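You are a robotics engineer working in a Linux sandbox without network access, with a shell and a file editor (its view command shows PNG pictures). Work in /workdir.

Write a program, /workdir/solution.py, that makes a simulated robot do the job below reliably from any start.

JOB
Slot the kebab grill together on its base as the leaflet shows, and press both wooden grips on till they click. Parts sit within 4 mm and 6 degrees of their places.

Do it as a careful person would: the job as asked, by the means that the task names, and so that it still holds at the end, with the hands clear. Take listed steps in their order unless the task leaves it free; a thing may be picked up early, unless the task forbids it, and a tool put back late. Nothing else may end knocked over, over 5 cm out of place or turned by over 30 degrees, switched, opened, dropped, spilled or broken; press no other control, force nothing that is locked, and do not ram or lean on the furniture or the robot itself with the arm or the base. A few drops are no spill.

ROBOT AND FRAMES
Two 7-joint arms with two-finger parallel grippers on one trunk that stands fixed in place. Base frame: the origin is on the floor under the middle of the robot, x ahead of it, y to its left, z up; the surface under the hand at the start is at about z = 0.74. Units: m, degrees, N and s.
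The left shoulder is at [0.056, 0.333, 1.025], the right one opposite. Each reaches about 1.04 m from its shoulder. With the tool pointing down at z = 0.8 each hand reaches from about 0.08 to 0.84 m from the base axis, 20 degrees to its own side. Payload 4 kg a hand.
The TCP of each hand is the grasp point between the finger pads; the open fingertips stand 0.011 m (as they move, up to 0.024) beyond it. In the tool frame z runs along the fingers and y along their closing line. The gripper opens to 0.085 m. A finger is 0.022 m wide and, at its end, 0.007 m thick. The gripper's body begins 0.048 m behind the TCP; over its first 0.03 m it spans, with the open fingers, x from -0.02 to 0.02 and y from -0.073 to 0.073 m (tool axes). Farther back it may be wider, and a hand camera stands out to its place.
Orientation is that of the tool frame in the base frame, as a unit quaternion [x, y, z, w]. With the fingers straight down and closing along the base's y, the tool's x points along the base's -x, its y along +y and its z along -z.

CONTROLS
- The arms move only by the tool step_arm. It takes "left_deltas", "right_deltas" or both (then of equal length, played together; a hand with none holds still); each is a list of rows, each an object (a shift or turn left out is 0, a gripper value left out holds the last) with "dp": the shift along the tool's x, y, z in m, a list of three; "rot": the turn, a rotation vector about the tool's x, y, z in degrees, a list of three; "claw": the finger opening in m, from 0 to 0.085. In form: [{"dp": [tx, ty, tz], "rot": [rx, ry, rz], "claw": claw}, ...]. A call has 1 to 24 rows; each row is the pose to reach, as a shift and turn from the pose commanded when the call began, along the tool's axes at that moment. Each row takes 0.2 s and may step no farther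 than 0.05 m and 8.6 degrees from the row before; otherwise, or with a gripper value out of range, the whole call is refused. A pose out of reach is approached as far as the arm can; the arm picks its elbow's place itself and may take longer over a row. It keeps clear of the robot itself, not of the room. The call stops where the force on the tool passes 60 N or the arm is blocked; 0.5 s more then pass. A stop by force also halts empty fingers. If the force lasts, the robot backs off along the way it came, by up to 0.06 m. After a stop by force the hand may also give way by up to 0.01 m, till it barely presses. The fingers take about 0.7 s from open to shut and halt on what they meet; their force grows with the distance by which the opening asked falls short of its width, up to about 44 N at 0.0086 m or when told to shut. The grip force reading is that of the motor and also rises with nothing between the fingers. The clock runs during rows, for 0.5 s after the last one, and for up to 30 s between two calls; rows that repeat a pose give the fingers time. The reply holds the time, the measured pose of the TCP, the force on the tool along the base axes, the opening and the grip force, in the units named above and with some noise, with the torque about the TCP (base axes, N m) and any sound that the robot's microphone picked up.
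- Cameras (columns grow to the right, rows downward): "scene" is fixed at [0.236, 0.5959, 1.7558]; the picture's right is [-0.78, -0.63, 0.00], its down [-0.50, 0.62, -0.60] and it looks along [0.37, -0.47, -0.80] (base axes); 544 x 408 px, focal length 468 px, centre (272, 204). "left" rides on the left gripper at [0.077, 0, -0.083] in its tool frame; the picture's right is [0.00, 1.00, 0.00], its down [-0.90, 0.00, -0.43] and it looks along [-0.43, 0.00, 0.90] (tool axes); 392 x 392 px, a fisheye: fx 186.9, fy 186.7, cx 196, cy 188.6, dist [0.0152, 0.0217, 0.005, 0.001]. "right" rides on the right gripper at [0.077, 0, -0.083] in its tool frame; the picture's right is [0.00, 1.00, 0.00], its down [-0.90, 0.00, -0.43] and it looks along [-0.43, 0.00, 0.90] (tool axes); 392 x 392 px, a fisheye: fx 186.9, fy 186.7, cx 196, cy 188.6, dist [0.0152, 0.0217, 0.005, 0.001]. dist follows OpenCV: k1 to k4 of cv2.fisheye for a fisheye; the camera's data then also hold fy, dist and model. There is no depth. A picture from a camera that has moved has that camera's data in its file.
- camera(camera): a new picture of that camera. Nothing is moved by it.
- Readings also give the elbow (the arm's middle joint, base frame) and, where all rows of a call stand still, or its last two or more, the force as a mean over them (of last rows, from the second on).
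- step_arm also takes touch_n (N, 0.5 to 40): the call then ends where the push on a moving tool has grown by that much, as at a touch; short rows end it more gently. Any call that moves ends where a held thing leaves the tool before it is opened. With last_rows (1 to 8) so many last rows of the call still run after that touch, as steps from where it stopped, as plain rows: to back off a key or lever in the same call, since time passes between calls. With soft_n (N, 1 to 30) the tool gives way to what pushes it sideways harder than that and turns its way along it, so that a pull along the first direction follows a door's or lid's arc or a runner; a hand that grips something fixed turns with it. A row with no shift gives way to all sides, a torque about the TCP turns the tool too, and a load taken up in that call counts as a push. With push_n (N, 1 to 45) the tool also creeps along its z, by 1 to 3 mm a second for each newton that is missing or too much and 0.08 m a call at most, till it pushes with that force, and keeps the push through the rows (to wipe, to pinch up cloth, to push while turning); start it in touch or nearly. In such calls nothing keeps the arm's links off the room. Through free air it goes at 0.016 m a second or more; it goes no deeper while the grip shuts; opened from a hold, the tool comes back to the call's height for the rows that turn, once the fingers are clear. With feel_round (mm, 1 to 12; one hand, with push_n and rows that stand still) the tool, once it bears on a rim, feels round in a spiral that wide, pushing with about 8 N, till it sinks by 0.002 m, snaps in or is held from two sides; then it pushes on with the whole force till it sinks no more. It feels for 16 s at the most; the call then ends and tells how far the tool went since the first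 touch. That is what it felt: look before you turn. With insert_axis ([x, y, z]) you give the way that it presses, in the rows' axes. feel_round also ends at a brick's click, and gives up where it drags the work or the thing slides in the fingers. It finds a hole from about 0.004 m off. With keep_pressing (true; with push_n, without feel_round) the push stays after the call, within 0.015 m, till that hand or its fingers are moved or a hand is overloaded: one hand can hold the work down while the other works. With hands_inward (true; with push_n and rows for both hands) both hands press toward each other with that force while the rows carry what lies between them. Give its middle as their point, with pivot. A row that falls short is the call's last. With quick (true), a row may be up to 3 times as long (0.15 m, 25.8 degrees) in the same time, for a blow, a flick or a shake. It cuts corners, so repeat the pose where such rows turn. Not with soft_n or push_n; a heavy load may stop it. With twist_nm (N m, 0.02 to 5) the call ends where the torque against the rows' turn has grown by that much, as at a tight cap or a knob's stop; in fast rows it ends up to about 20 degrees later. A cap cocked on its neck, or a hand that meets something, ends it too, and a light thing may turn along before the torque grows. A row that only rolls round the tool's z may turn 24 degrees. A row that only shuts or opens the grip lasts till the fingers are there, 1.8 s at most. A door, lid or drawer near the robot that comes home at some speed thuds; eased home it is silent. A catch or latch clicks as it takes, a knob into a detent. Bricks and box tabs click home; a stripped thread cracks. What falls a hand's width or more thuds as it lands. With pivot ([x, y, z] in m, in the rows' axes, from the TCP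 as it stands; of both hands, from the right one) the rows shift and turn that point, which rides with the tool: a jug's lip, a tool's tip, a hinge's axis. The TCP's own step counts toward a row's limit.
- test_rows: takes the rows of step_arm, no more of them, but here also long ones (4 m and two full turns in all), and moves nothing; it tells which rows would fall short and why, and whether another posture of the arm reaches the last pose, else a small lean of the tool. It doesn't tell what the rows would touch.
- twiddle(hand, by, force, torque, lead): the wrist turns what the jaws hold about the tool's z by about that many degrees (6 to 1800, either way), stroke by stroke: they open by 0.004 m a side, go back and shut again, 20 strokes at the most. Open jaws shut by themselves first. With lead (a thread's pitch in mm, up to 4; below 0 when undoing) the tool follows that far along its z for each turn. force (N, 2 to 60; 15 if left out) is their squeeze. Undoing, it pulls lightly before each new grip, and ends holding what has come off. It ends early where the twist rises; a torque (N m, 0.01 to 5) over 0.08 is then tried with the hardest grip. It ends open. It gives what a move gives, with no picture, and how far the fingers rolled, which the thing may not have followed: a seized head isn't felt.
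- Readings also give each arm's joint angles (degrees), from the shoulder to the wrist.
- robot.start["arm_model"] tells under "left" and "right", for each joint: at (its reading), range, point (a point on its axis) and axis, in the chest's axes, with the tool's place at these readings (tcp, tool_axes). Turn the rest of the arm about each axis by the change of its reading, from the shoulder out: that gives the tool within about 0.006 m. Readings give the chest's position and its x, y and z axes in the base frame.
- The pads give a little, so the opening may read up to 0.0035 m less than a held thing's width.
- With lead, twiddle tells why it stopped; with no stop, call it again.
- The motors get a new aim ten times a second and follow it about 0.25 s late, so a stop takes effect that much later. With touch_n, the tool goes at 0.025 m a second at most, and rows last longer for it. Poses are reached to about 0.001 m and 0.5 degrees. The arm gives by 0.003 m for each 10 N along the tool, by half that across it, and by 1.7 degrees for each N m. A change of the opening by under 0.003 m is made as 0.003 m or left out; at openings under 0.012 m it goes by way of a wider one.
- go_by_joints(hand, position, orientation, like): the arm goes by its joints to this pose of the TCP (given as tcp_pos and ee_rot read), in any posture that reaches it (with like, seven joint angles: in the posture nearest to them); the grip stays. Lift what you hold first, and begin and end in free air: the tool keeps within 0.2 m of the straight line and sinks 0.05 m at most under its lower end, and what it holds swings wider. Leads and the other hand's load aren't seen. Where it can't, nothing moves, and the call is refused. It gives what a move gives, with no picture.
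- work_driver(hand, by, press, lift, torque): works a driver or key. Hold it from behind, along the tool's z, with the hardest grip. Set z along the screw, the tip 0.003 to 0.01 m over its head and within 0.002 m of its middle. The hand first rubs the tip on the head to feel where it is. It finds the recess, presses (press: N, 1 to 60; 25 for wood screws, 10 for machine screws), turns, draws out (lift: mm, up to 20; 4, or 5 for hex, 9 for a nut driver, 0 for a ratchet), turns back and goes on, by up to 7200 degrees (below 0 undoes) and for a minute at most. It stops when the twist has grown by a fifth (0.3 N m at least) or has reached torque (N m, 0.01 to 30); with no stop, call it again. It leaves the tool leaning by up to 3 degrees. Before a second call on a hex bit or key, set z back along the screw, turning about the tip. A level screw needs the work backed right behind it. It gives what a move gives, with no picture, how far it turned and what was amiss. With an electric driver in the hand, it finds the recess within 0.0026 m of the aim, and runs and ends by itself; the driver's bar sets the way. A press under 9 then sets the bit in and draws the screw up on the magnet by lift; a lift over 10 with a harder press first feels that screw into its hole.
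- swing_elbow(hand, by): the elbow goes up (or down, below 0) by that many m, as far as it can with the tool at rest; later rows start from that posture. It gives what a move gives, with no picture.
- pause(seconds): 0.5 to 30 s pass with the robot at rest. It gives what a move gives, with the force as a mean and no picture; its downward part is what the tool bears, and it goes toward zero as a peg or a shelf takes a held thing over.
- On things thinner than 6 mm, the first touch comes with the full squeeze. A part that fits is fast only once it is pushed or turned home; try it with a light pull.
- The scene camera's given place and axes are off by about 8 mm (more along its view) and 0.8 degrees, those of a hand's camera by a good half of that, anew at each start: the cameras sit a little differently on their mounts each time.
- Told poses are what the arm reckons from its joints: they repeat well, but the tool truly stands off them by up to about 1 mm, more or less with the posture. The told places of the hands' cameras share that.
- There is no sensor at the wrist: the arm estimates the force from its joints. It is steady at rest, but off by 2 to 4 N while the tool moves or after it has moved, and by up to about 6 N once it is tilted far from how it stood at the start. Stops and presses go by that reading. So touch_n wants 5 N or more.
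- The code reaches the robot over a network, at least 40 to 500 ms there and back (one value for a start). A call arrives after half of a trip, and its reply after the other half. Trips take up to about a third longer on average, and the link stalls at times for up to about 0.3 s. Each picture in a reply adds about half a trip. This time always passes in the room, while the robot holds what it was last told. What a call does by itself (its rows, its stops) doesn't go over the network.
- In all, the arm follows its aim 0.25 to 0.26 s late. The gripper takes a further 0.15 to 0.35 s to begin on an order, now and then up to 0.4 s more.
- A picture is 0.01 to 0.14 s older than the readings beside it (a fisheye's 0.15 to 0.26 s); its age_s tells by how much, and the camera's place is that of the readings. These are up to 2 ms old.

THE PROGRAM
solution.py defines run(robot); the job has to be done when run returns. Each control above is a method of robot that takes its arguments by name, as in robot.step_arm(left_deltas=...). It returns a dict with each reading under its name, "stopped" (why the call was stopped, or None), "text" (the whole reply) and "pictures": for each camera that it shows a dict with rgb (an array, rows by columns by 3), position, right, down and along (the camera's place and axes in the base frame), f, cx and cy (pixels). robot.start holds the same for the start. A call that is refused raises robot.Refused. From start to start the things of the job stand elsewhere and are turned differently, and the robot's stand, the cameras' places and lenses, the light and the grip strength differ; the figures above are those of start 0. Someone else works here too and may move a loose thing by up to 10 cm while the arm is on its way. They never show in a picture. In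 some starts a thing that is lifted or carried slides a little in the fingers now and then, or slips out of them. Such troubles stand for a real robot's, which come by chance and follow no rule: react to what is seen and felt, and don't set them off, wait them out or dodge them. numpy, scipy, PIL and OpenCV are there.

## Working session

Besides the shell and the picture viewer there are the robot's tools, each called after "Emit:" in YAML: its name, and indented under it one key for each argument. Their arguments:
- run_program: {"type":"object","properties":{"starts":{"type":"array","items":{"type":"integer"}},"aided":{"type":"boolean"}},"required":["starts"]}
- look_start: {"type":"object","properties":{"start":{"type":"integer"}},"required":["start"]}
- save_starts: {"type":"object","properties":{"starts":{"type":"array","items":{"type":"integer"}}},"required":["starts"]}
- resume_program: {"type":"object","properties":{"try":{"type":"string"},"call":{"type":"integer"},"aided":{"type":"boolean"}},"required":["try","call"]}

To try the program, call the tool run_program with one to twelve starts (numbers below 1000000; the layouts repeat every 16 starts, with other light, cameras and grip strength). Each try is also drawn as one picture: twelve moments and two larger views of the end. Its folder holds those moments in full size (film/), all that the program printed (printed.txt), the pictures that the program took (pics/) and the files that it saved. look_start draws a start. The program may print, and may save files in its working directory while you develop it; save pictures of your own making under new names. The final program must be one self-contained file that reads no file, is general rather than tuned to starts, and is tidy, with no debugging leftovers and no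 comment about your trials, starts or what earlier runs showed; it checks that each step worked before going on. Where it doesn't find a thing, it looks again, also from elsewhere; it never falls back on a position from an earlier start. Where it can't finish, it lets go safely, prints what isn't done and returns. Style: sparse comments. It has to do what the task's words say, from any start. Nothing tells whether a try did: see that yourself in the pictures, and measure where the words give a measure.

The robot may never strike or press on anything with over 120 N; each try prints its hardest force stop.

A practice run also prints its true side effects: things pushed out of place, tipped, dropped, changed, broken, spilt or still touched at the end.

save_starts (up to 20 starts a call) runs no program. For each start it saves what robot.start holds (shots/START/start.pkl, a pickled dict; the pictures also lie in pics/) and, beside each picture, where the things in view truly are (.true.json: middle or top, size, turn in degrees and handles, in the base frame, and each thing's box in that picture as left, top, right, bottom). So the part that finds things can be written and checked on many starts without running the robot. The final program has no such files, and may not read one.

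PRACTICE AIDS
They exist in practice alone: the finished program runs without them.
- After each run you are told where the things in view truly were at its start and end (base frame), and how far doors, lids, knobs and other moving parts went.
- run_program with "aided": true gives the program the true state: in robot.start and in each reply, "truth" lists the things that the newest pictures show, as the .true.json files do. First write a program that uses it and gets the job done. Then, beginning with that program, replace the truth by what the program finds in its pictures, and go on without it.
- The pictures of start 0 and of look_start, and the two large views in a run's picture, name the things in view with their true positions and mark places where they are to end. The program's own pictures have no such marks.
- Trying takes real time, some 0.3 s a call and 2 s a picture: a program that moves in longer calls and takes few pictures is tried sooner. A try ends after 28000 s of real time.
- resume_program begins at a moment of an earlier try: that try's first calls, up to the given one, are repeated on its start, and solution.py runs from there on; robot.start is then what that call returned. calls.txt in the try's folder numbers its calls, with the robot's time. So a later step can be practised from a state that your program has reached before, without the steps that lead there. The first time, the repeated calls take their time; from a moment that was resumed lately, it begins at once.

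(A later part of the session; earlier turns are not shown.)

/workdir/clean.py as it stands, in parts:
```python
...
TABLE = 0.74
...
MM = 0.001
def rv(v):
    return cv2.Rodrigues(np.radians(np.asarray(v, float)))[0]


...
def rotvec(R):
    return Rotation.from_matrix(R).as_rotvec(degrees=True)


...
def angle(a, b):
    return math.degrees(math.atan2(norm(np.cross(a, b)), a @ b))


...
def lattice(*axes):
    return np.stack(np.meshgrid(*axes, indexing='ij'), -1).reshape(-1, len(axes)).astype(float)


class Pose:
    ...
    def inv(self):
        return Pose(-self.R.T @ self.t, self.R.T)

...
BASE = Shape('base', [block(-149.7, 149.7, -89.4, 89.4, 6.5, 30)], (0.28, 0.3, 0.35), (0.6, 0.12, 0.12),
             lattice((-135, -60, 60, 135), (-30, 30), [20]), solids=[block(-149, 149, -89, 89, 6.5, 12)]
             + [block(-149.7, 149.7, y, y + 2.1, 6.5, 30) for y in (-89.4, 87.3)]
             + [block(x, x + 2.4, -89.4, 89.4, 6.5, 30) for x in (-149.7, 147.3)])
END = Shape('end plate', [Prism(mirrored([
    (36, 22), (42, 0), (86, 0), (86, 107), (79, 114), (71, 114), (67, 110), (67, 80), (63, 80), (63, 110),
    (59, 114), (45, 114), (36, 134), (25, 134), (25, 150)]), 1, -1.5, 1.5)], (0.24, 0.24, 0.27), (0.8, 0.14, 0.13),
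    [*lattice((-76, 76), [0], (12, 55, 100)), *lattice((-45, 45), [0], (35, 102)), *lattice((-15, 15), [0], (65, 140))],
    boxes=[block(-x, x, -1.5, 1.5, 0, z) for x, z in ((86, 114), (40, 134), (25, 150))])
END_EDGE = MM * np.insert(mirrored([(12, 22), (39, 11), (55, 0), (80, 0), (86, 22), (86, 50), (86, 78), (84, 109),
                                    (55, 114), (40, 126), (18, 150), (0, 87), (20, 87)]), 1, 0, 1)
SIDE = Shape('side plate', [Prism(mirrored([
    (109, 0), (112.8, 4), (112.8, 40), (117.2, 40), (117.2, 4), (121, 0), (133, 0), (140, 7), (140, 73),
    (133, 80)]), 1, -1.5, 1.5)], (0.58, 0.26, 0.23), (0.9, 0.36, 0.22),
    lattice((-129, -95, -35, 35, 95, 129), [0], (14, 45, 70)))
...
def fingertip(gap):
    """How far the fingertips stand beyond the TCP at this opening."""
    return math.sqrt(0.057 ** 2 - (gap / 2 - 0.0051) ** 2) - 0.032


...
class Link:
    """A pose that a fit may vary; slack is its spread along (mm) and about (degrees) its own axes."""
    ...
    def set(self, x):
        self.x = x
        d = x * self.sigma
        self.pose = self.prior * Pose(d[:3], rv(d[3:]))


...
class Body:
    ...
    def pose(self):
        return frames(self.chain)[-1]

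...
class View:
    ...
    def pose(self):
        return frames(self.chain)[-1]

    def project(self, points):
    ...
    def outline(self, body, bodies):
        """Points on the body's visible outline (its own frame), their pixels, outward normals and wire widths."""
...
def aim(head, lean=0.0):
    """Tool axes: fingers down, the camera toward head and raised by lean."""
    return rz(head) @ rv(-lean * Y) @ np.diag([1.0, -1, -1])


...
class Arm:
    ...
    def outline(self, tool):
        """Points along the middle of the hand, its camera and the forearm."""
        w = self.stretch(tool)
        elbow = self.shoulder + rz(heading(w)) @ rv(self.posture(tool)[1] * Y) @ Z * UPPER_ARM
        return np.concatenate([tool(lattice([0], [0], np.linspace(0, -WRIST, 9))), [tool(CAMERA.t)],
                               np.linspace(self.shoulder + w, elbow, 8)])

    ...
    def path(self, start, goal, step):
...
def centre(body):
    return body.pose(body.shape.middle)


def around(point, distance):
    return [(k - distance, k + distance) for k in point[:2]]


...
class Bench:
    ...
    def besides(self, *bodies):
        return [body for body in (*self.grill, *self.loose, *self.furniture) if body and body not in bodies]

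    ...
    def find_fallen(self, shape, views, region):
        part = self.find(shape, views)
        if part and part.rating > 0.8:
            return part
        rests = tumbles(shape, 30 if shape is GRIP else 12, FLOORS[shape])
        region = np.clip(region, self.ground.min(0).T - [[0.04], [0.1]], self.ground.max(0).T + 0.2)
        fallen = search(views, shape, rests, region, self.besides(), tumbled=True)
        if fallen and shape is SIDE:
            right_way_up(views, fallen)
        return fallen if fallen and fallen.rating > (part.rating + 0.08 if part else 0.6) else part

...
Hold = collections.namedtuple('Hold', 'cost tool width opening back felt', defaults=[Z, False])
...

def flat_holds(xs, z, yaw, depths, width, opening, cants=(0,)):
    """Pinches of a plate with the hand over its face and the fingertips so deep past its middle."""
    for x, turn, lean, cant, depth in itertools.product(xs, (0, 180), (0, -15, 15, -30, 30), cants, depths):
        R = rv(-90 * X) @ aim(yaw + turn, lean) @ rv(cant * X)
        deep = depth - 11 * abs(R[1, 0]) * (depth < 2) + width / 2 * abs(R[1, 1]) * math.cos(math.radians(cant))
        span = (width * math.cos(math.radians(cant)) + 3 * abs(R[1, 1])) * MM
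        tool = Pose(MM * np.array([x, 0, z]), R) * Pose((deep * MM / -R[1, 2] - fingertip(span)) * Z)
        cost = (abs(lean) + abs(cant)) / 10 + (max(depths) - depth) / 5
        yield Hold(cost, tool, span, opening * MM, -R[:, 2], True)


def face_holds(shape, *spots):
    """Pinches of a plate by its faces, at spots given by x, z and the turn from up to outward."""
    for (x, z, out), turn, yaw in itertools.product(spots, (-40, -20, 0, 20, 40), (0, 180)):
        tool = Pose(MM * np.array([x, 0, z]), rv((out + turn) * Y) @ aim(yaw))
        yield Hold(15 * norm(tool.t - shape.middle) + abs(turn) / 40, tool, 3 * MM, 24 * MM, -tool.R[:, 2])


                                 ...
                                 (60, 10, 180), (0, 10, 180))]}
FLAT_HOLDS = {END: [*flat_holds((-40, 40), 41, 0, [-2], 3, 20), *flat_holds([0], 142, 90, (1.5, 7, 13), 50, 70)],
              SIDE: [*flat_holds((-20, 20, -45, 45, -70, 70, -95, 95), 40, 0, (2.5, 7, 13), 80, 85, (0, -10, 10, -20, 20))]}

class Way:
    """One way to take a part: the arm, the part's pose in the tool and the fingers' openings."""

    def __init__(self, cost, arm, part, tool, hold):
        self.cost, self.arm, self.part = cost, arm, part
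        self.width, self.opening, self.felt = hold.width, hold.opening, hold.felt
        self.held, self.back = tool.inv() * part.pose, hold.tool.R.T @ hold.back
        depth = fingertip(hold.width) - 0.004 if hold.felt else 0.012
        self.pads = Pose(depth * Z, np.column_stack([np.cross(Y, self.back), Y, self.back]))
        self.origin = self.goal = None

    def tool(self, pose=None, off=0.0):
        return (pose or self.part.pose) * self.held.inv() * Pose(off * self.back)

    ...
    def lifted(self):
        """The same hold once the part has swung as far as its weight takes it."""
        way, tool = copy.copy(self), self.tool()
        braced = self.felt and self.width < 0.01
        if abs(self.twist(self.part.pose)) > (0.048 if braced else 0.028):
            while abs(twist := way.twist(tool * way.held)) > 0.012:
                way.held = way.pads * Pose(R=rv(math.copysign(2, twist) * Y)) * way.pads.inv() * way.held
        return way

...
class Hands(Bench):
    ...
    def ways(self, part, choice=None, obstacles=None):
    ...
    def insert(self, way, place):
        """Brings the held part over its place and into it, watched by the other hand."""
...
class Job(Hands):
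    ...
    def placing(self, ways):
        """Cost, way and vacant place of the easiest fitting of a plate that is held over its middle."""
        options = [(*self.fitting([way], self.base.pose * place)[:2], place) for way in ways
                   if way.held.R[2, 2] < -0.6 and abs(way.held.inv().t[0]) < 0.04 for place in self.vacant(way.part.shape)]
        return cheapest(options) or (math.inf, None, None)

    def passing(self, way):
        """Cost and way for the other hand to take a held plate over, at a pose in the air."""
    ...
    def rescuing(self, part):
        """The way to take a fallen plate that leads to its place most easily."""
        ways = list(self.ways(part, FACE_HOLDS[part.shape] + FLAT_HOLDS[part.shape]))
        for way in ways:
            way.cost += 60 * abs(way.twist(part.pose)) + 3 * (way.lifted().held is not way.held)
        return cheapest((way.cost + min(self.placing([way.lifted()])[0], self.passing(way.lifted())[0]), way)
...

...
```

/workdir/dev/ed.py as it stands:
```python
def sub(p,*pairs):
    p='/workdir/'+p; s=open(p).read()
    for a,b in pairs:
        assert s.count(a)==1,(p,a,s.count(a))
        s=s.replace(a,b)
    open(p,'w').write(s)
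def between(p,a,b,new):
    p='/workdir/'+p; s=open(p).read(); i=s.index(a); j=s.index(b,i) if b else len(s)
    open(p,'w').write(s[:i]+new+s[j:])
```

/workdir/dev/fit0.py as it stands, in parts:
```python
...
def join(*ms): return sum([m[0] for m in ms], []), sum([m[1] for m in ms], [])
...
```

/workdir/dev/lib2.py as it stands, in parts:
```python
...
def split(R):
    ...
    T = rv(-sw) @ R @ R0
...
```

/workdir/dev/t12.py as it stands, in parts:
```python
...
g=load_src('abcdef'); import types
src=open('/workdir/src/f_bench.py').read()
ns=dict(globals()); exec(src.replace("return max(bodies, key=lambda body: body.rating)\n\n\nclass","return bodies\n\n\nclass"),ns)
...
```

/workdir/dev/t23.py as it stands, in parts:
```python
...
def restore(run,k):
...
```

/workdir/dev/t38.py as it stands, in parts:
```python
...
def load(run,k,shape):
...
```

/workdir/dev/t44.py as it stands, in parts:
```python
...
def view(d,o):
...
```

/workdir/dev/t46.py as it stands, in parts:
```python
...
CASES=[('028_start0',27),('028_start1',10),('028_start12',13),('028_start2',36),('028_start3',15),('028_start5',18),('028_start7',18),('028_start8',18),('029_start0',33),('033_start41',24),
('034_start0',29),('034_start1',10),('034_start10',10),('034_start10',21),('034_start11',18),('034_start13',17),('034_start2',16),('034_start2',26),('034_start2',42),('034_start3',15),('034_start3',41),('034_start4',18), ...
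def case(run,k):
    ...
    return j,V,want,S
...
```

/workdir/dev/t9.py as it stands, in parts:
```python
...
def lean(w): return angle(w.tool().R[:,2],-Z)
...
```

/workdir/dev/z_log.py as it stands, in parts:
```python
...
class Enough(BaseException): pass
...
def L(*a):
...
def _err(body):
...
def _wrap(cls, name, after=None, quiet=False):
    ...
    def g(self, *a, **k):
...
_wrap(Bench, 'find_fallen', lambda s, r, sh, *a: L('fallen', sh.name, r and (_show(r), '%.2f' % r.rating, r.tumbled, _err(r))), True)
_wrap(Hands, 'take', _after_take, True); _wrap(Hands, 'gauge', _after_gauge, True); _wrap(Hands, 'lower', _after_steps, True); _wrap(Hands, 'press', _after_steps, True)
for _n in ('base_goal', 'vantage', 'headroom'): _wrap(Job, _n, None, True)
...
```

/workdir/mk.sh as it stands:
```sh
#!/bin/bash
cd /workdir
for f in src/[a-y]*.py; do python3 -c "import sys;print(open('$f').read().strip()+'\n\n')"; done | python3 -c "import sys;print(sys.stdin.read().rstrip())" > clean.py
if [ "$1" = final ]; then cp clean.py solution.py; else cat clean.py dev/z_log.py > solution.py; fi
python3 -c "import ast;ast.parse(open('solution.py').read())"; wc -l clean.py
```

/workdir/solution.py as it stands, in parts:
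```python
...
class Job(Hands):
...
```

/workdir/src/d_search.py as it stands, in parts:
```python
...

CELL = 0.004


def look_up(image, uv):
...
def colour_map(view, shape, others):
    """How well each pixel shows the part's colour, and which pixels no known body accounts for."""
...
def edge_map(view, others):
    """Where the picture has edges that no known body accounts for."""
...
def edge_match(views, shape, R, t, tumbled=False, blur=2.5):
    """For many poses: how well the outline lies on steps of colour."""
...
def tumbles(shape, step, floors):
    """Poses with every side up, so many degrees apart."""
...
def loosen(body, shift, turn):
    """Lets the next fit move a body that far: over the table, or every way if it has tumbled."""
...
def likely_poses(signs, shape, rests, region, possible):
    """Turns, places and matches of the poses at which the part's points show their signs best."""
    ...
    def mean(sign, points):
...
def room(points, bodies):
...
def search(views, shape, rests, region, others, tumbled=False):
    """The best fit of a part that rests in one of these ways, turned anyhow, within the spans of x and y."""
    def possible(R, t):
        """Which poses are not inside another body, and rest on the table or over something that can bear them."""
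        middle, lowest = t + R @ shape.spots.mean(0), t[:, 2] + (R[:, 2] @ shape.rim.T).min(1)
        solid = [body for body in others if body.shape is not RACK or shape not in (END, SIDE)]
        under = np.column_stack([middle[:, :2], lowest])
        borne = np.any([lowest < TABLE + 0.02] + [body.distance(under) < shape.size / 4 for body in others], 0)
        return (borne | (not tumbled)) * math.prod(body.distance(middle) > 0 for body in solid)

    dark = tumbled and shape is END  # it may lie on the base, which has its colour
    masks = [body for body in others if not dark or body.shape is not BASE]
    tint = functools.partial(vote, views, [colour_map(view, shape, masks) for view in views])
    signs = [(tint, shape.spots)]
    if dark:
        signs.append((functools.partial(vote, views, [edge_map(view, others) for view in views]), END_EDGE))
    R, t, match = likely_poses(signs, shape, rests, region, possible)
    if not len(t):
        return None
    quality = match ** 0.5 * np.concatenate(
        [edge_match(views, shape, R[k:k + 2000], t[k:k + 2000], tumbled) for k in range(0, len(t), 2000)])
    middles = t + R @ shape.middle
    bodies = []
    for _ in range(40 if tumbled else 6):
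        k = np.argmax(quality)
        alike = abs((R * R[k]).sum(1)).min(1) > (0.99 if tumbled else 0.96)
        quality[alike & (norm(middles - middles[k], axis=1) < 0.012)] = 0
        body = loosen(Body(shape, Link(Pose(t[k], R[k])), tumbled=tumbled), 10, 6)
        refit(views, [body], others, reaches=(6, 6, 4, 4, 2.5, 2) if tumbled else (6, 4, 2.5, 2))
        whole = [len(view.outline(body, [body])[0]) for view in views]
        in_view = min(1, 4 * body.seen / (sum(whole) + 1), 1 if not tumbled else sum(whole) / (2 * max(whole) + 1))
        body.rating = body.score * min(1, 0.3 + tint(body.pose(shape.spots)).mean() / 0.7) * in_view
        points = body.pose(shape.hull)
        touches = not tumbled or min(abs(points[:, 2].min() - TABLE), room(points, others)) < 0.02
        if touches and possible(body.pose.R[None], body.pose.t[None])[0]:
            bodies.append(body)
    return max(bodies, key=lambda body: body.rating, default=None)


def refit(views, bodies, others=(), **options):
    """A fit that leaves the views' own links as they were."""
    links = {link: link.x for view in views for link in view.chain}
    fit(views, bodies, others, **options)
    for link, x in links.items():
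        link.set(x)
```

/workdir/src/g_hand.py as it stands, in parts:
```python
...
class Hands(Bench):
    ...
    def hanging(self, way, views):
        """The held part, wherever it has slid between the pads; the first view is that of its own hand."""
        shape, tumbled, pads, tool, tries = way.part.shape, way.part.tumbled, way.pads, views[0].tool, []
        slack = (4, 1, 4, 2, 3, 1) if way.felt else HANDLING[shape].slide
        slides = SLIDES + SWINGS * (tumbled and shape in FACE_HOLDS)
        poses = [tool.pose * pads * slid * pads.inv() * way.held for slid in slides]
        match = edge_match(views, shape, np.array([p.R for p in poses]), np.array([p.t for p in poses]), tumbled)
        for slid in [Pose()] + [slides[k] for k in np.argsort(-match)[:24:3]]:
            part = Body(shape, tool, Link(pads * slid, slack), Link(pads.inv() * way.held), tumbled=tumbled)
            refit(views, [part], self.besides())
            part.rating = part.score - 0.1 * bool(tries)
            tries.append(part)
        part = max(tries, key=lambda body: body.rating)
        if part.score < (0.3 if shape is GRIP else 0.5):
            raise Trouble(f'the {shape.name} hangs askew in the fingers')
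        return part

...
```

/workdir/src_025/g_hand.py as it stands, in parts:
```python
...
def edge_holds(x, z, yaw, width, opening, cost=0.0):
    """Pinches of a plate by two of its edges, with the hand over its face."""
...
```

```bash
cd /workdir && python3 - <<'E'
import sys; sys.path.insert(0,'dev')
from ed import *
sub('src/d_search.py',('''    for _ in range(40 if tumbled else 6):
        k = np.argmax(quality)
''','''    for n in range(300 if tumbled else 6):
        k = np.argmax(quality)
        if not quality[k] or n >= 40 and any(body.rating > 0.75 for body in bodies):
            break
'''))
E
./mk.sh; export OMP_NUM_THREADS=1; (python3 dev/t46.py 0 > /tmp/a.txt 2>&1 & python3 dev/t46.py 1 > /tmp/b.txt 2>&1; wait); cat /tmp/a.txt /tmp/b.txt
```

```text
1801 clean.py
028_start0 27 [([0.632, 0.154, 0.801], 57)] -> ('2.0', 57, 0.89, 0.89, True) OK 30s
028_start12 13 [([0.481, -0.004, 0.773], 91)] -> ('1.3', 91, 0.86, 0.86, True) OK 27s
028_start3 15 [([0.625, -0.05, 0.767], 88)] -> ('1.6', 88, 0.89, 0.89, True) OK 26s
028_start7 18 [([0.56, -0.137, 0.767], 87)] -> ('3.0', 88, 0.93, 0.93, True) OK 27s
029_start0 33 [([0.827, 0.381, 0.748], 95)] -> ('3.7', 95, 0.86, 0.86, True) OK 24s
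034_start0 29 [([0.751, 0.134, 0.769], 109)] -> ('1.6', 109, 0.88, 0.88, True) OK 28s
034_start10 10 [([0.655, 0.28, 0.799], 47)] -> ('2.3', 47, 0.9, 0.9, True) OK 29s
034_start11 18 [([0.597, 0.039, 0.772], 87)] -> ('2.0', 88, 0.91, 0.91, True) OK 26s
034_start2 16 [([0.814, 0.368, 0.762], 74)] -> ('1.6', 74, 0.9, 0.9, True) OK 25s
034_start2 42 [([0.664, 0.41, 0.797], 51), ([0.819, 0.44, 0.748], 95)] -> ('1.5', 95, 0.89, 0.89, True) OK 27s
034_start3 41 [([0.666, 0.208, 0.802], 57)] -> ('1.6', 57, 0.84, 0.84, True) OK 27s
034_start5 10 [([0.69, 0.182, 0.769], 108)] -> ('0.7', 108, 0.92, 0.92, True) OK 28s
034_start7 18 [([0.472, -0.128, 0.764], 91)] -> ('2.3', 91, 0.87, 0.87, True) OK 28s
034_start8 18 [([0.686, 0.253, 0.761], 105)] -> ('1.3', 105, 0.91, 0.91, True) OK 30s
019_start20 18 [([0.686, 0.174, 0.762], 85)] -> ('1.6', 85, 0.91, 0.91, True) OK 29s
028_start1 10 [([0.655, 0.167, 0.769], 108)] -> ('1.6', 108, 0.92, 0.92, True) OK 31s
028_start2 36 [([0.619, -0.062, 0.768], 88)] -> ('1.0', 88, 0.93, 0.93, True) OK 27s
028_start5 18 [([0.698, 0.405, 0.764], 90)] -> ('0.4', 90, 0.92, 0.92, True) OK 26s
028_start8 18 [([0.697, 0.312, 0.765], 90)] -> ('1.3', 90, 0.92, 0.92, True) OK 29s
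033_start41 24 [([0.561, -0.129, 0.75], 91)] -> ('1.1', 91, 0.86, 0.86, True) OK 28s
034_start1 10 [([0.597, 0.014, 0.768], 87)] -> ('1.7', 88, 0.94, 0.94, True) OK 30s
034_start10 21 [([0.639, 0.291, 0.779], 62)] -> ('1.8', 63, 0.86, 0.86, True) OK 29s
034_start13 17 [([0.637, 0.132, 0.772], 87), ([0.637, 0.132, 0.771], 90)] -> ('0.6', 87, 0.86, 0.86, True) OK 26s
034_start2 26 [([0.812, 0.435, 0.752], 91)] -> ('4.3', 91, 0.89, 0.89, True) MISS 26s
034_start3 15 [([0.701, 0.204, 0.828], 26)] -> ('6.6', 28, 0.67, 0.67, True) MISS 68s
034_start4 18 [([0.572, 0.432, 0.761], 91)] -> ('1.7', 91, 0.84, 0.84, True) OK 26s
034_start6 21 [([0.665, 0.306, 0.825], 94)] -> ('1.7', 94, 0.87, 0.87, True) OK 30s
034_start7 30 [([0.448, -0.023, 0.758], 94)] -> ('2.5', 93, 0.88, 0.88, True) OK 28s
019_start10 10 [([0.707, 0.235, 0.761], 75)] -> ('1.7', 75, 0.93, 0.93, True) OK 27s
019_start22 21 [([0.753, 0.488, 0.815], 6)] -> ('11.7', 7, 0.82, 0.82, False) MISS 5s
```

```bash
cd /workdir && python3 - <<'E'
import sys; sys.path.insert(0,'dev')
from ed import *
between('src/d_search.py','''    dark = tumbled and shape is END''','def refit(','''    def rated(pose):
        body = loosen(Body(shape, Link(pose), tumbled=tumbled), 10, 6)
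        refit(views, [body], others, reaches=(6, 6, 4, 4, 2.5, 2) if tumbled else (6, 4, 2.5, 2))
        whole = [len(view.outline(body, [body])[0]) for view in views]
        in_view = min(1, 4 * body.seen / (sum(whole) + 1), 1 if not tumbled else sum(whole) / (2 * max(whole) + 1))
        points = body.pose(shape.hull)
        touches = not tumbled or min(abs(points[:, 2].min() - TABLE), room(points, others)) < 0.02
        if touches and possible(body.pose.R[None], body.pose.t[None])[0]:
            body.rating = body.score * min(1, 0.3 + tint(body.pose(shape.spots)).mean() / 0.7) * in_view
        return body

    dark = tumbled and shape is END  # it may lie on the base, which has its colour
    masks = [body for body in others if not dark or body.shape is not BASE]
    tint = functools.partial(vote, views, [colour_map(view, shape, masks) for view in views])
    signs = [(tint, shape.spots)]
    if dark:
        signs.append((functools.partial(vote, views, [edge_map(view, others) for view in views]), END_EDGE))
    R, t, match = likely_poses(signs, shape, rests, region, possible)
    if not len(t):
        return None
    quality = match ** 0.5 * np.concatenate(
        [edge_match(views, shape, R[k:k + 2000], t[k:k + 2000], tumbled) for k in range(0, len(t), 2000)])
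    middles, bodies = t + R @ shape.middle, []
    for n in range(300 if tumbled else 6):
        k = np.argmax(quality)
        bodies.append(rated(Pose(t[k], R[k])))
        alike = abs((R * R[k]).sum(1)).min(1) > (0.99 if tumbled else 0.96)
        quality[alike & (norm(middles - middles[k], axis=1) < 0.012)] = 0
        if not quality.any() or n >= 40 and best_of(bodies).rating > 0.75:
            break
    for jog in JOGS * tumbled:
        bodies.append(rated(best_of(bodies).pose * Pose(shape.middle) * jog * Pose(-shape.middle)))
    return best_of(bodies) if best_of(bodies).rating else None


def best_of(bodies):
    return max(bodies, key=lambda body: body.rating)


''')
sub('src/d_search.py',('''CELL = 0.004
''','''CELL = 0.004
JOGS = [jog for way in (X, Y, Z, -X, -Y, -Z) for jog in (Pose(6 * MM * way), Pose(R=rv(5 * way)))]
'''))
sub('src/f_bench.py',('''        bodies.append(body)
    return max(bodies, key=lambda body: body.rating)''','''        bodies.append(body)
    return best_of(bodies)'''))
sub('src/g_hand.py',('''part = max(tries, key=lambda body: body.rating)''','''part = best_of(tries)'''))
E
./mk.sh; export OMP_NUM_THREADS=1; C="[('034_start3',15),('034_start2',26),('029_start0',33),('028_start7',18),('045_start3',0),('045_start3',44),('044_start2',35),('044_start2',93)]"; (python3 dev/t46.py 0 "$C" > /tmp/a.txt 2>&1 & python3 dev/t46.py 1 "$C" > /tmp/b.txt 2>&1; wait); cat /tmp/a.txt /tmp/b.txt; grep -h "fallen" runs/034*/log.txt runs/046*/log.txt runs/029*/log.txt runs/033*/log.txt | grep -v None | sed -E 's/.*fallen ([a-z ]+) \(.*y-?[0-9]+., .([0-9.]+)., (True|False), .err (\[[^]]*\]).*/\1 \2 \3 \4/' | grep True | sort | awk '{print}' | cut -c1-70 | uniq | column -c 200 | head -70
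```

```text
1810 clean.py
034_start3 15 [([0.701, 0.204, 0.828], 26)] -> ('1.8', 26, 0.87, 0.87, True) OK 69s
029_start0 33 [([0.827, 0.381, 0.748], 95)] -> ('3.7', 95, 0.86, 0.86, True) OK 27s
045_start3 0 [([0.701, 0.204, 0.828], 26)] -> ('1.9', 26, 0.85, 0.85, True) OK 71s
044_start2 35 [([0.761, 0.396, 0.769], 84)] -> ('1.3', 84, 0.95, 0.95, True) OK 28s
034_start2 26 [([0.812, 0.435, 0.752], 91)] -> ('4.3', 91, 0.89, 0.89, True) MISS 28s
028_start7 18 [([0.56, -0.137, 0.767], 87)] -> ('3.0', 88, 0.93, 0.93, True) OK 30s
045_start3 44 [([0.666, 0.208, 0.802], 57)] -> ('1.5', 57, 0.85, 0.85, True) OK 31s
044_start2 93 [([0.772, 0.433, 0.752], 88)] -> ('1.3', 88, 0.85, 0.85, True) OK 31sbash: column: command not found
```

```bash
cd /workdir && python3 - <<'E'
import glob,re,numpy as np,collections
D=collections.defaultdict(list)
for f in glob.glob('runs/0[34]*/log.txt')+glob.glob('runs/029*/log.txt'):
    for l in open(f):
        m=re.search(r"fallen ([a-z ]+) \(.*', '([0-9.]+)', (True|False), 'err \[([^]]*)\]",l)
        if m:
            e=np.linalg.norm([float(x) for x in m[4].split()]); D[m[1],m[3]].append((float(m[2]),round(e)))
for k,v in sorted(D.items()): print(k,' '.join('%.2f:%d'%x for x in sorted(set(v))))
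E
cat > dev/t48.py <<'E'
# rescue plans for all toppled END cases
import sys; sys.path.insert(0,'/workdir/dev')
from t46 import *
import os
for run,k in (eval(sys.argv[2]) if len(sys.argv)>2 else CASES[:-1]+[('044_start2',35),('044_start2',93)])[int(sys.argv[1])::2]:
    j,V,want,S=case(run,k); P=[]
    for n,t in enumerate(want[:1 if run!='034_start2' else 2]):
        f=f'/workdir/dev/true_{run}_{k}{n or ""}.pkl'
        if not os.path.exists(f):
            rests=[r for r in tumbles(END,12,range(0,100,10)) if abs(r.tilt-t['tilt'])<13]
            p=search(V,END,rests,around(t['centre'],0.012),j.besides(),True); pickle.dump((p.pose.t,p.pose.R,p.rating),open(f,'wb'))
        tt,RR,rating=pickle.load(open(f,'rb')); P.append(Body(END,Link(Pose(tt,RR)),tumbled=True))
    j.loose+=P
    for p in P:
        o=j.rescuing(p); s='%s %d %s tilt %.0f slope %.0f direct %.0f |'%(run,k,centre(p),p.pose.tilt,90-abs(90-angle(p.pose.R[:,1],Z)),j.placing(j.ways(p))[0])
        if o:
            w0=o[1]; w=w0.lifted(); c,on=j.passing(w); g=w0.held.inv()
            s+=' total %.0f %s w%.0f c%.1f at %s dir %s lean %.0f swing %.0f place %.1f pass %.1f'%(o[0],w.arm.name,w.width*1e3,w.cost,(g.t*1e3).round(),g.R[:,2].round(1),lean(w0.tool()),norm(rotvec(w.held.R.T@w0.held.R)),j.placing([w])[0],c)
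        else: s+=' NO PLAN'
        print(s,flush=True)
E
export OMP_NUM_THREADS=1; (python3 dev/t48.py 0 > /tmp/a.txt 2>&1 & python3 dev/t48.py 1 > /tmp/b.txt 2>&1; wait); cat /tmp/a.txt /tmp/b.txt
```

```text
('charcoal plate', 'False') 0.63:964 0.92:0 0.98:1 0.99:2
('charcoal plate', 'True') 0.66:342 0.72:322 0.78:368 0.85:3
('end plate', 'False') 0.68:2 0.73:1 0.75:2 0.79:3 0.80:2 0.81:1 0.85:1 0.86:1 0.86:2 0.87:1
('end plate', 'True') 0.60:125 0.62:165 0.63:158 0.63:285 0.64:280 0.65:174 0.70:2 0.80:1 0.80:2 0.83:1 0.83:2 0.85:1 0.85:2 0.86:1 0.86:2 0.87:2 0.87:5 0.88:1 0.88:2 0.89:2 0.89:6 0.90:2 0.90:3 0.91:2 0.92:1 0.93:1 0.94:2 0.95:1
('side plate', 'False') 0.62:2 0.69:3 0.79:4 0.80:1 0.81:1
('side plate', 'True') 0.68:40 0.69:84 0.74:43 0.80:2 0.81:2 0.82:3 0.86:4 0.89:2 0.90:3 0.91:1 0.92:3 0.94:2 0.96:1 0.96:2 0.96:3 0.97:0 0.97:1 0.97:2 0.98:0 0.98:1 0.98:2 0.99:1 0.99:2
('wire grid', 'True') 0.72:1 0.76:3 0.82:1 0.82:2
('wooden grip', 'False') 0.57:45 0.61:578 0.78:1 0.80:1 0.82:3 0.87:1 0.92:1 0.92:2 0.93:2 0.94:1 0.95:1 0.95:2 0.95:3 0.96:1 0.97:0 0.97:1 0.97:2
('wooden grip', 'True') 0.62:28 0.62:138 0.65:87 0.67:114 0.76:15 0.93:4 0.95:1
028_start0 27 [0.631 0.154 0.802] tilt 57 slope 34 direct 14 | total 11 left w3 c2.4 at [-40.  27.  41.] dir [ 0. -1.  0.] lean 34 swing 0 place inf pass 9.0
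028_start12 13 [ 0.481 -0.004  0.774] tilt 91 slope 12 direct inf | total 9 left w3 c2.3 at [ 40. -27.  41.] dir [ 0.  1. -0.] lean 12 swing 0 place inf pass 6.7
028_start3 15 [ 0.624 -0.051  0.768] tilt 88 slope 4 direct inf | total 9 right w3 c2.4 at [ 40. -27.  41.] dir [ 0.  1. -0.] lean 4 swing 0 place inf pass 6.7
028_start7 18 [ 0.559 -0.136  0.77 ] tilt 88 slope 4 direct inf | total 9 left w3 c2.4 at [ 40. -27.  41.] dir [ 0.  1. -0.] lean 4 swing 0 place inf pass 6.7
029_start0 33 [0.829 0.384 0.747] tilt 95 slope 5 direct inf | total 25 left w50 c12.7 at [  0.  23. 129.] dir [-0.  -0.9  0.5] lean 25 swing 78 place 12.7 pass 23.1
034_start0 29 [0.75  0.135 0.769] tilt 109 slope 21 direct inf | total 14 left w3 c5.1 at [-48. -29.  41.] dir [ 0.3  1.  -0. ] lean 30 swing 0 place inf pass 9.4
034_start10 10 [0.656 0.281 0.801] tilt 47 slope 43 direct inf | total 13 left w50 c6.3 at [ -0.   8. 142.] dir [-0. -1. -0.] lean 43 swing 46 place 6.3 pass 23.1
034_start11 18 [0.596 0.038 0.774] tilt 88 slope 8 direct inf | total 10 left w3 c2.3 at [ 40. -27.  41.] dir [ 0.  1. -0.] lean 8 swing 0 place inf pass 8.1
034_start2 16 [0.815 0.368 0.764] tilt 74 slope 16 direct inf | total 27 left w50 c13.4 at [  0. -22. 148.] dir [ 0.   1.  -0.3] lean 1 swing 60 place 13.4 pass 23.1
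034_start2 42 [0.666 0.41  0.797] tilt 51 slope 39 direct inf | total 23 left w50 c11.3 at [  0. -23. 155.] dir [ 0.   0.9 -0.5] lean 11 swing 36 place 11.3 pass 23.1
034_start2 42 [0.82  0.44  0.749] tilt 95 slope 5 direct inf | total 14 left w3 c7.7 at [57. 29. 41.] dir [-0.5 -0.9 -0. ] lean 30 swing 0 place inf pass 6.7
034_start3 41 [0.666 0.209 0.803] tilt 57 slope 34 direct inf | total 23 left w50 c11.2 at [  0. -22. 148.] dir [ 0.   1.  -0.3] lean 20 swing 44 place 11.6 pass 23.1
034_start5 10 [0.69  0.182 0.77 ] tilt 108 slope 22 direct inf | NO PLAN
034_start7 18 [ 0.471 -0.127  0.765] tilt 91 slope 15 direct inf | total 9 left w3 c2.4 at [-40.  27.  41.] dir [-0. -1. -0.] lean 15 swing 0 place inf pass 6.7
034_start8 18 [0.686 0.253 0.763] tilt 105 slope 15 direct inf | total 11 left w3 c2.3 at [-40. -27.  41.] dir [ 0.  1. -0.] lean 15 swing 0 place inf pass 8.3
019_start20 18 [0.686 0.175 0.763] tilt 85 slope 11 direct inf | total 9 left w3 c2.3 at [-40.  27.  41.] dir [-0. -1. -0.] lean 11 swing 0 place inf pass 7.2
044_start2 93 [0.773 0.433 0.753] tilt 88 slope 2 direct inf | total 34 left w50 c10.8 at [  0.  20. 142.] dir [ 0. -1. -0.] lean 2 swing 78 place inf pass 23.1
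028_start1 10 [0.656 0.168 0.77 ] tilt 108 slope 21 direct inf | total 10 left w3 c3.4 at [ 40. -27.  41.] dir [ 0.  1. -0.] lean 21 swing 0 place inf pass 6.7
028_start2 36 [ 0.619 -0.061  0.769] tilt 88 slope 5 direct inf | total 9 left w3 c2.6 at [ 40. -27.  41.] dir [ 0.  1. -0.] lean 5 swing 0 place inf pass 6.7
028_start5 18 [0.698 0.405 0.764] tilt 90 slope 15 direct inf | total 11 left w3 c2.2 at [-40. -27.  41.] dir [ 0.  1. -0.] lean 15 swing 0 place inf pass 9.2
028_start8 18 [0.697 0.312 0.766] tilt 90 slope 16 direct inf | total 10 left w3 c3.4 at [-40. -27.  41.] dir [-0.  1. -0.] lean 16 swing 0 place inf pass 7.0
033_start41 24 [ 0.561 -0.13   0.752] tilt 91 slope 1 direct inf | total 9 left w3 c2.4 at [ 40. -27.  41.] dir [ 0.  1. -0.] lean 1 swing 0 place inf pass 6.7
034_start1 10 [0.598 0.014 0.769] tilt 88 slope 4 direct inf | total 9 left w3 c2.4 at [40. 27. 41.] dir [-0. -1. -0.] lean 4 swing 0 place inf pass 6.7
034_start10 21 [0.639 0.292 0.781] tilt 63 slope 27 direct inf | total 14 left w50 c6.9 at [ -0.   8. 142.] dir [-0. -1. -0.] lean 27 swing 62 place 6.9 pass 23.1
034_start13 17 [0.637 0.132 0.773] tilt 87 slope 8 direct inf | total 9 left w3 c2.5 at [-40. -27.  41.] dir [ 0.  1. -0.] lean 8 swing 0 place inf pass 6.7
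034_start2 26 [0.816 0.437 0.748] tilt 92 slope 2 direct inf | total 19 left w50 c8.8 at [ -0. -14. 142.] dir [ 0.  1. -0.] lean 2 swing 86 place 10.4 pass 23.1
034_start3 15 [0.701 0.206 0.829] tilt 26 slope 66 direct inf | total 17 left w3 c7.7 at [-76.   0. 100.] dir [ 0.7 -0.  -0.7] lean 42 swing 58 place inf pass 9.5
034_start4 18 [0.573 0.432 0.762] tilt 91 slope 13 direct inf | total 9 left w3 c2.3 at [-40.  27.  41.] dir [ 0. -1. -0.] lean 13 swing 0 place inf pass 6.7
034_start6 21 [0.664 0.305 0.827] tilt 94 slope 41 direct inf | total 11 left w3 c2.5 at [ 76.   0. 100.] dir [-0.7 -0.  -0.7] lean 65 swing 0 place inf pass 9.0
034_start7 30 [ 0.447 -0.021  0.759] tilt 93 slope 11 direct inf | total 9 left w3 c2.3 at [-40.  27.  41.] dir [ 0. -1. -0.] lean 11 swing 0 place inf pass 6.7
019_start10 10 [0.707 0.236 0.762] tilt 75 slope 15 direct inf | total 25 left w50 c12.4 at [ -0. -22. 148.] dir [ 0.   1.  -0.3] lean 0 swing 62 place 12.4 pass 23.1
044_start2 35 [0.762 0.396 0.77 ] tilt 84 slope 15 direct inf | total 29 left w50 c14.7 at [ -0.  20. 142.] dir [ 0. -1. -0.] lean 15 swing 72 place 14.7 pass 23.1
```

```bash
cd /workdir && cat > dev/t49.py <<'E'
# rectify a close view of a fallen END onto planes parallel to its face
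import sys; sys.path.insert(0,'/workdir/dev')
from t46 import *
ims=[]
for run,k,ns in eval(sys.argv[1]):
    j,S,view=restore(run,k); tt,RR,_=pickle.load(open(f'/workdir/dev/true_{run}_{k}.pkl','rb'))
    for n in ns:
        v=view(S[n]); b=loosen(Body(END,Link(Pose(tt,RR)),tumbled=True),5,3); refit([v],[b],j.besides())
        side=np.sign(b.pose.inv()(v.pose.t)[1]); print(run,n,b.score,b.pose.inv()(v.pose.t))
        for h in (1.5,11):
            P=lattice(np.arange(-70,70,.25),[h*side],np.arange(75,10,-.25))*MM
            uv=v.project(b.pose(P)).reshape(560,260,2).transpose(1,0,2)
            im=cv2.remap(np.asarray(S[n]['rgb']),uv[...,0].astype('f'),uv[...,1].astype('f'),cv2.INTER_CUBIC)[...,::-1]
            im=(255*np.clip(im/130.,0,1)).astype(np.uint8).copy()
            for x in range(-60,61,10): cv2.line(im,(280+4*x,250),(280+4*x,260),(0,255,255),1)
            for z in range(20,71,10): cv2.line(im,(0,300-4*z),(10,300-4*z),(0,255,255),1)
            ims.append(im)
cv2.imwrite('/workdir/v/m.png',np.vstack([np.hstack(ims[i:i+2]) for i in range(0,len(ims),2)]))
E
python3 dev/t49.py "[('034_start1',10,[18,19]),('034_start4',18,[26,27])]"
```

```text
034_start1 18 0.8865979381443299 [-0.064  0.3   -0.024]
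034_start1 19 0.8580645161290322 [-0.036  0.13   0.04 ]
034_start4 26 0.775 [-0.279  0.372  0.189]
034_start4 27 0.810126582278481 [-0.288  0.274  0.085]
```

View /workdir/v/m.png

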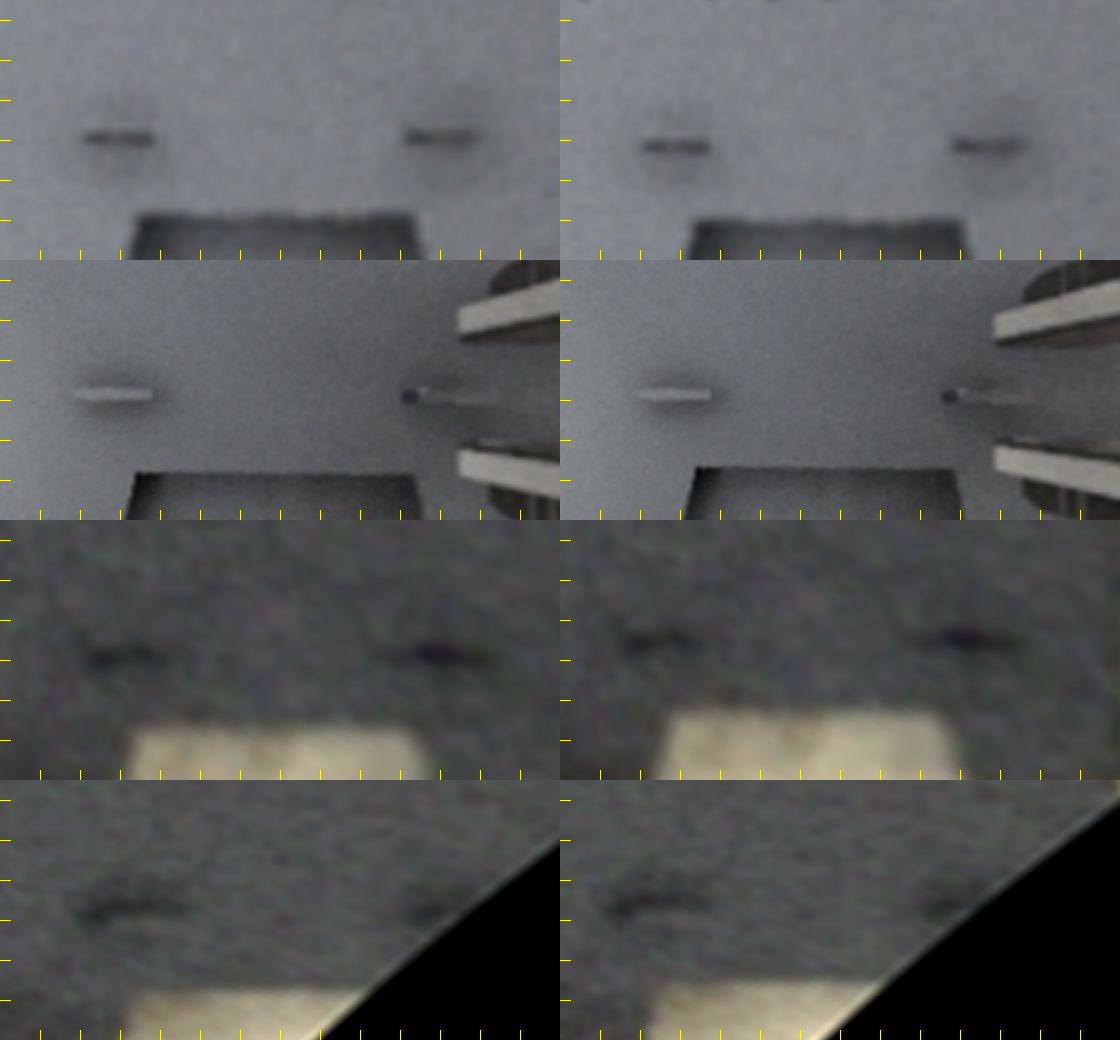

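```bash
cd /workdir && python3 - <<'E'
import sys; sys.path.insert(0,'dev')
from ed import *
between('src/g_hand.py','def flat_holds(','def face_holds(','''def edge_holds(xs, z, width):
    """Pinches of a plate by two edges, with the hand over its face and the fingertips past its middle."""
    leans, cants = (0, -15, 15, -30, 30), (0, -10, 10, -20, 20)
    for x, yaw, lean, cant, depth in itertools.product(xs, (0, 180), leans, cants, (2.5, 7, 13)):
        R = rv(-90 * X) @ aim(yaw, lean) @ rv(cant * X)
        deep = depth + width / 2 * abs(R[1, 1]) * math.cos(math.radians(cant))
        span = (width * math.cos(math.radians(cant)) + 3 * abs(R[1, 1])) * MM
        tool = Pose(MM * np.array([x, 0, z]), R) * Pose((deep * MM / -R[1, 2] - fingertip(span)) * Z)
        yield Hold((abs(lean) + abs(cant)) / 10 + (13 - depth) / 5, tool, span, 85 * MM, -R[:, 2], True)


def ledge_holds():
    """Pinches across or along one of an end plate's ledges, with the fingertips' low corners on its face."""
    for x, (yaw, width), turn, lean in itertools.product((-41, 41), ((0, 3), (90, 18)), (0, 180), range(-45, 46, 15)):
        R, side = rv(-90 * X) @ aim(yaw + turn, lean), math.copysign(1, -lean)
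        aside = rv(-90 * X) @ aim(yaw + turn) @ X * side * 11 / (1 + (lean / 15) ** 2)
        low = MM * (np.array([x, 2, 41.5]) + aside)
        tool = Pose(low - R @ [side * 0.011, 0, fingertip(width * MM)], R)
        yield Hold(abs(lean) / 10 + width / 18, tool, width * MM, (width + 17) * MM, Y, True)


''')
between('src/g_hand.py','FLAT_HOLDS = ','\n\nclass Way','''FLAT_HOLDS = {END: [*ledge_holds()], SIDE: [*edge_holds((-20, 20, -45, 45, -70, 70, -95, 95), 40, 80)]}
''')
sub('src/g_hand.py',("self.felt and self.width < 0.01","self.felt and self.part.shape is END"))
sub('src/d_search.py',("rating > 0.75","rating > 0.8"))
sub('src/f_bench.py',("if part else 0.6)","if part else 0.68)"))
E
./mk.sh; python3 - <<'E'
import sys; sys.path.insert(0,'/workdir')
from clean import *
np.set_printoptions(suppress=True,precision=1)
for h in FLAT_HOLDS[END][:7]+FLAT_HOLDS[END][14:21]:
    print((h.tool([[-.011,0,fingertip(h.width)],[.011,0,fingertip(h.width)]])*1e3).ravel(),h.tool.R[:,2],h.tool.R[:,1])
E
export OMP_NUM_THREADS=1; (python3 dev/t48.py 0 > /tmp/a.txt 2>&1 & python3 dev/t48.py 1 > /tmp/b.txt 2>&1; wait); cat /tmp/a.txt /tmp/b.txt | grep -v "total 9 \|total 10 "
```

```text
1819 clean.py
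[-55.5  17.6  41.5 -39.9   2.   41.5] [-0.7 -0.7 -0. ] [ 0. -0.  1.]
[-57.9  13.   41.5 -38.8   2.   41.5] [-0.5 -0.9 -0. ] [ 0. -0.  1.]
[-56.8   7.7  41.5 -35.5   2.   41.5] [-0.3 -1.  -0. ] [ 0. -0.  1.]
[-52.    2.   41.5 -30.    2.   41.5] [ 0. -1. -0.] [ 0. -0.  1.]
[-46.5   2.   41.5 -25.2   7.7  41.5] [ 0.3 -1.  -0. ] [ 0. -0.  1.]
[-43.2   2.   41.5 -24.1  13.   41.5] [ 0.5 -0.9 -0. ] [ 0. -0.  1.]
[-42.1   2.   41.5 -26.5  17.6  41.5] [ 0.7 -0.7 -0. ] [ 0. -0.  1.]
[-41.   17.6  56.  -41.    2.   40.4] [-0.  -0.7  0.7] [ 1. -0.  0.]
[-41.   13.   58.4 -41.    2.   39.3] [-0.  -0.9  0.5] [ 1. -0.  0.]
[-41.    7.7  57.3 -41.    2.   36. ] [-0.  -1.   0.3] [ 1. -0.  0.]
[-41.    2.   52.5 -41.    2.   30.5] [ 0. -1. -0.] [ 1. -0.  0.]
[-41.    2.   47.  -41.    7.7  25.7] [ 0.  -1.  -0.3] [ 1. -0.  0.]
[-41.    2.   43.7 -41.   13.   24.6] [ 0.  -0.9 -0.5] [ 1. -0.  0.]
[-41.    2.   42.6 -41.   17.6  27. ] [ 0.  -0.7 -0.7] [ 1. -0.  0.]
028_start0 27 [0.631 0.154 0.802] tilt 57 slope 34 direct 14 | total 12 left w3 c2.6 at [-41.  27.  41.] dir [ 0. -1.  0.] lean 34 swing 0 place inf pass 9.0
029_start0 33 [0.829 0.384 0.747] tilt 95 slope 5 direct inf | total 12 left w18 c4.2 at [-41.  29.  40.] dir [-0.  -1.   0.3] lean 10 swing 0 place inf pass 7.8
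034_start0 29 [0.75  0.135 0.769] tilt 109 slope 21 direct inf | total 14 left w3 c5.0 at [-42. -29.  41.] dir [ 0.3  1.  -0. ] lean 30 swing 0 place inf pass 9.4
034_start10 10 [0.656 0.281 0.801] tilt 47 slope 43 direct inf | total 18 left w3 c8.3 at [-76.  -0. 100.] dir [ 0.9 -0.  -0.4] lean 71 swing 56 place inf pass 9.7
034_start11 18 [0.596 0.038 0.774] tilt 88 slope 8 direct inf | total 11 left w3 c2.6 at [ 41. -27.  41.] dir [ 0.  1. -0.] lean 8 swing 0 place inf pass 8.1
034_start2 16 [0.815 0.368 0.764] tilt 74 slope 16 direct inf | total 14 left w18 c7.9 at [-41. -27.  52.] dir [ 0.   0.7 -0.7] lean 29 swing 0 place inf pass 6.2
034_start2 42 [0.666 0.41  0.797] tilt 51 slope 39 direct inf | total 14 left w18 c7.7 at [ 41. -27.  52.] dir [ 0.   0.7 -0.7] lean 8 swing 0 place inf pass 6.2
034_start2 42 [0.82  0.44  0.749] tilt 95 slope 5 direct inf | total 11 left w18 c4.7 at [41. 29. 43.] dir [ 0.  -1.  -0.3] lean 20 swing 0 place inf pass 6.7
034_start3 41 [0.666 0.209 0.803] tilt 57 slope 34 direct inf | total 13 left w18 c6.3 at [-41. -29.  47.] dir [ 0.   0.9 -0.5] lean 9 swing 0 place inf pass 6.4
034_start5 10 [0.69  0.182 0.77 ] tilt 108 slope 22 direct inf | total 12 left w18 c4.0 at [ 41. -29.  40.] dir [0.  1.  0.3] lean 12 swing 0 place inf pass 7.8
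034_start8 18 [0.686 0.253 0.763] tilt 105 slope 15 direct inf | total 11 left w3 c2.5 at [-41. -27.  41.] dir [ 0.  1. -0.] lean 15 swing 0 place inf pass 8.3
044_start2 93 [0.773 0.433 0.753] tilt 88 slope 2 direct inf | total 11 left w18 c4.8 at [-41.  29.  43.] dir [ 0.  -1.  -0.3] lean 13 swing 0 place inf pass 6.7
028_start5 18 [0.698 0.405 0.764] tilt 90 slope 15 direct inf | total 12 left w3 c2.4 at [-41. -27.  41.] dir [ 0.  1. -0.] lean 15 swing 0 place inf pass 9.2
034_start10 21 [0.639 0.292 0.781] tilt 63 slope 27 direct inf | NO PLAN
034_start2 26 [0.816 0.437 0.748] tilt 92 slope 2 direct inf | total 12 left w18 c5.6 at [-41. -29.  43.] dir [ 0.   1.  -0.3] lean 17 swing 0 place inf pass 6.7
034_start3 15 [0.701 0.206 0.829] tilt 26 slope 66 direct inf | total 17 left w3 c7.7 at [-76.   0. 100.] dir [ 0.7 -0.  -0.7] lean 42 swing 58 place inf pass 9.5
019_start10 10 [0.707 0.236 0.762] tilt 75 slope 15 direct inf | total 11 left w18 c4.8 at [-41. -29.  43.] dir [ 0.   1.  -0.3] lean 0 swing 0 place inf pass 6.7
044_start2 35 [0.762 0.396 0.77 ] tilt 84 slope 15 direct inf | total 11 left w18 c4.7 at [-41.  29.  43.] dir [ 0.  -1.  -0.3] lean 16 swing 0 place inf pass 6.7
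```

```bash
cd /workdir && cat >> dev/res.py <<'E'
open('/workdir/solution.py','a').write('''
_w3 = Job.work
def _few(j, attempt):
    if attempt > 3: L('GIVEUP'); raise Enough('giveup')
    _w3(j, attempt)
Job.work = _few
''')
E
python3 - <<'E'
import sys; sys.path.insert(0,'/workdir/dev')
from ed import *
sub('dev/z_log.py',("_wrap(Hands, 'take',","""def _after_hanging(self, part, way, views):
    s = way.pads.inv() * (views[0].tool.pose.inv() * part.pose) * way.held.inv() * way.pads
    if way.part.tumbled: L('hanging #%d' % views[0].n, 'slid', (s.t * 1000).round(1), rotvec(s.R).round(1), '%.2f' % part.score, _err(part))
_wrap(Hands, 'hanging', _after_hanging, True)
_wrap(Hands, 'take',"""))
E
head -12 runs/044_start2/log.txt | cut -c1-200; python3 dev/res.py 034_start2 16 2 "[0.75,0.36,1.0]"
```

```text
 395.4  tour 0
 395.4  >review  
 395.4   track [0, 1, 2] base[ 0.664 -0.05   0.757] y84 base 0.96/868 err [ 1.3  0.1 -0.7] t0/0 play
 395.4   track [0, 1, 2] side[0.62  0.291 0.792] y90 side 0.86/495 err [ 1.6  0.7 -0.3] t0/0
 395.4   track [0, 1, 2] side[0.555 0.29  0.792] y90 side 0.84/528 err [1.  0.2 0.4] t0/0
 395.4   track [0, 1, 2] end [0.681 0.291 0.827] y90 end  0.83/268 err [2.  0.7 0.1] t2/2
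 395.4   track [0, 1, 2] wire[ 0.735 -0.418  0.759] y15 wire 0.86/303 err [ 0.5  1.6 -0. ] t0/1
 395.4   track [0, 1, 2] char[ 0.528 -0.349  0.761] y82 char 0.98/466 err [-0.5  1.5  0.3] t0/0
 395.4   track [0, 1, 2] wood[ 0.674 -0.25   0.751] y-0 wood 0.92/138 err [0.3 1.2 0.2] t90/90
 395.4   track [0, 1, 2] wood[ 0.526 -0.05   0.751] y60 wood 0.98/159 err [0.8 0.5 0.4] t90/90
 395.4   track [0, 1, 2] base[ 0.664 -0.05   0.757] y84 base 0.96/775 end  0.12/404 err [ 1.2  0.1 -0.8] t0/0 play [ 1.1 -0.1  0.  -1.9  0.   0. ]
 395.4   track [0, 1, 2] base[ 0.664 -0.05   0.757] y84 base 0.96/744 end  0.09/416 err [ 1.2 -0.  -0.8] t0/0 play [ 2.   0.2  0.  -0.4  0.  -0. ]
1819 clean.py
```

Emit:
resume_program:
  try: "034_start2"
  call: 171
  aided: true

```text
start 2: the program ran to its end; ended at 925 s after 361 calls; force stops 0; side effects: none; picture: runs/047_start2/film.png
truly, at the start (base frame, m): grill base middle [0.663, -0.05, 0.758], turned -96.0 degrees; grill end plate middle [0.682, 0.29, 0.827], turned 0.0 degrees; grill end plate middle [0.746, 0.29, 0.827], turned 0.0 degrees; grill side plate middle [0.554, 0.29, 0.792], turned -90.0 degrees; grill side plate middle [0.618, 0.29, 0.792], turned -90.0 degrees; charcoal plate middle [0.528, -0.351, 0.761], turned -98.0 degrees; wire grid middle [0.735, -0.42, 0.759], turned -74.0 degrees; wooden grip middle [0.822, -0.063, 0.751], turned 139.0 degrees; wooden grip middle [0.516, -0.154, 0.751], turned -3.0 degrees
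truly, at the end (base frame, m): grill base middle [0.663, -0.05, 0.758], turned -96.0 degrees; grill end plate middle [0.675, 0.064, 0.827], turned -96.0 degrees; grill end plate middle [0.651, -0.162, 0.827], turned 84.0 degrees; grill side plate middle [0.554, 0.29, 0.792], turned -90.0 degrees; grill side plate middle [0.618, 0.29, 0.792], turned -90.0 degrees; charcoal plate middle [0.528, -0.351, 0.761], turned -98.0 degrees; wire grid middle [0.735, -0.42, 0.759], turned -74.0 degrees; wooden grip middle [0.674, -0.251, 0.751], turned 90.0 degrees; wooden grip middle [0.525, -0.052, 0.751], turned -30.0 degrees
Setback: the part slipped out of the fingers
```

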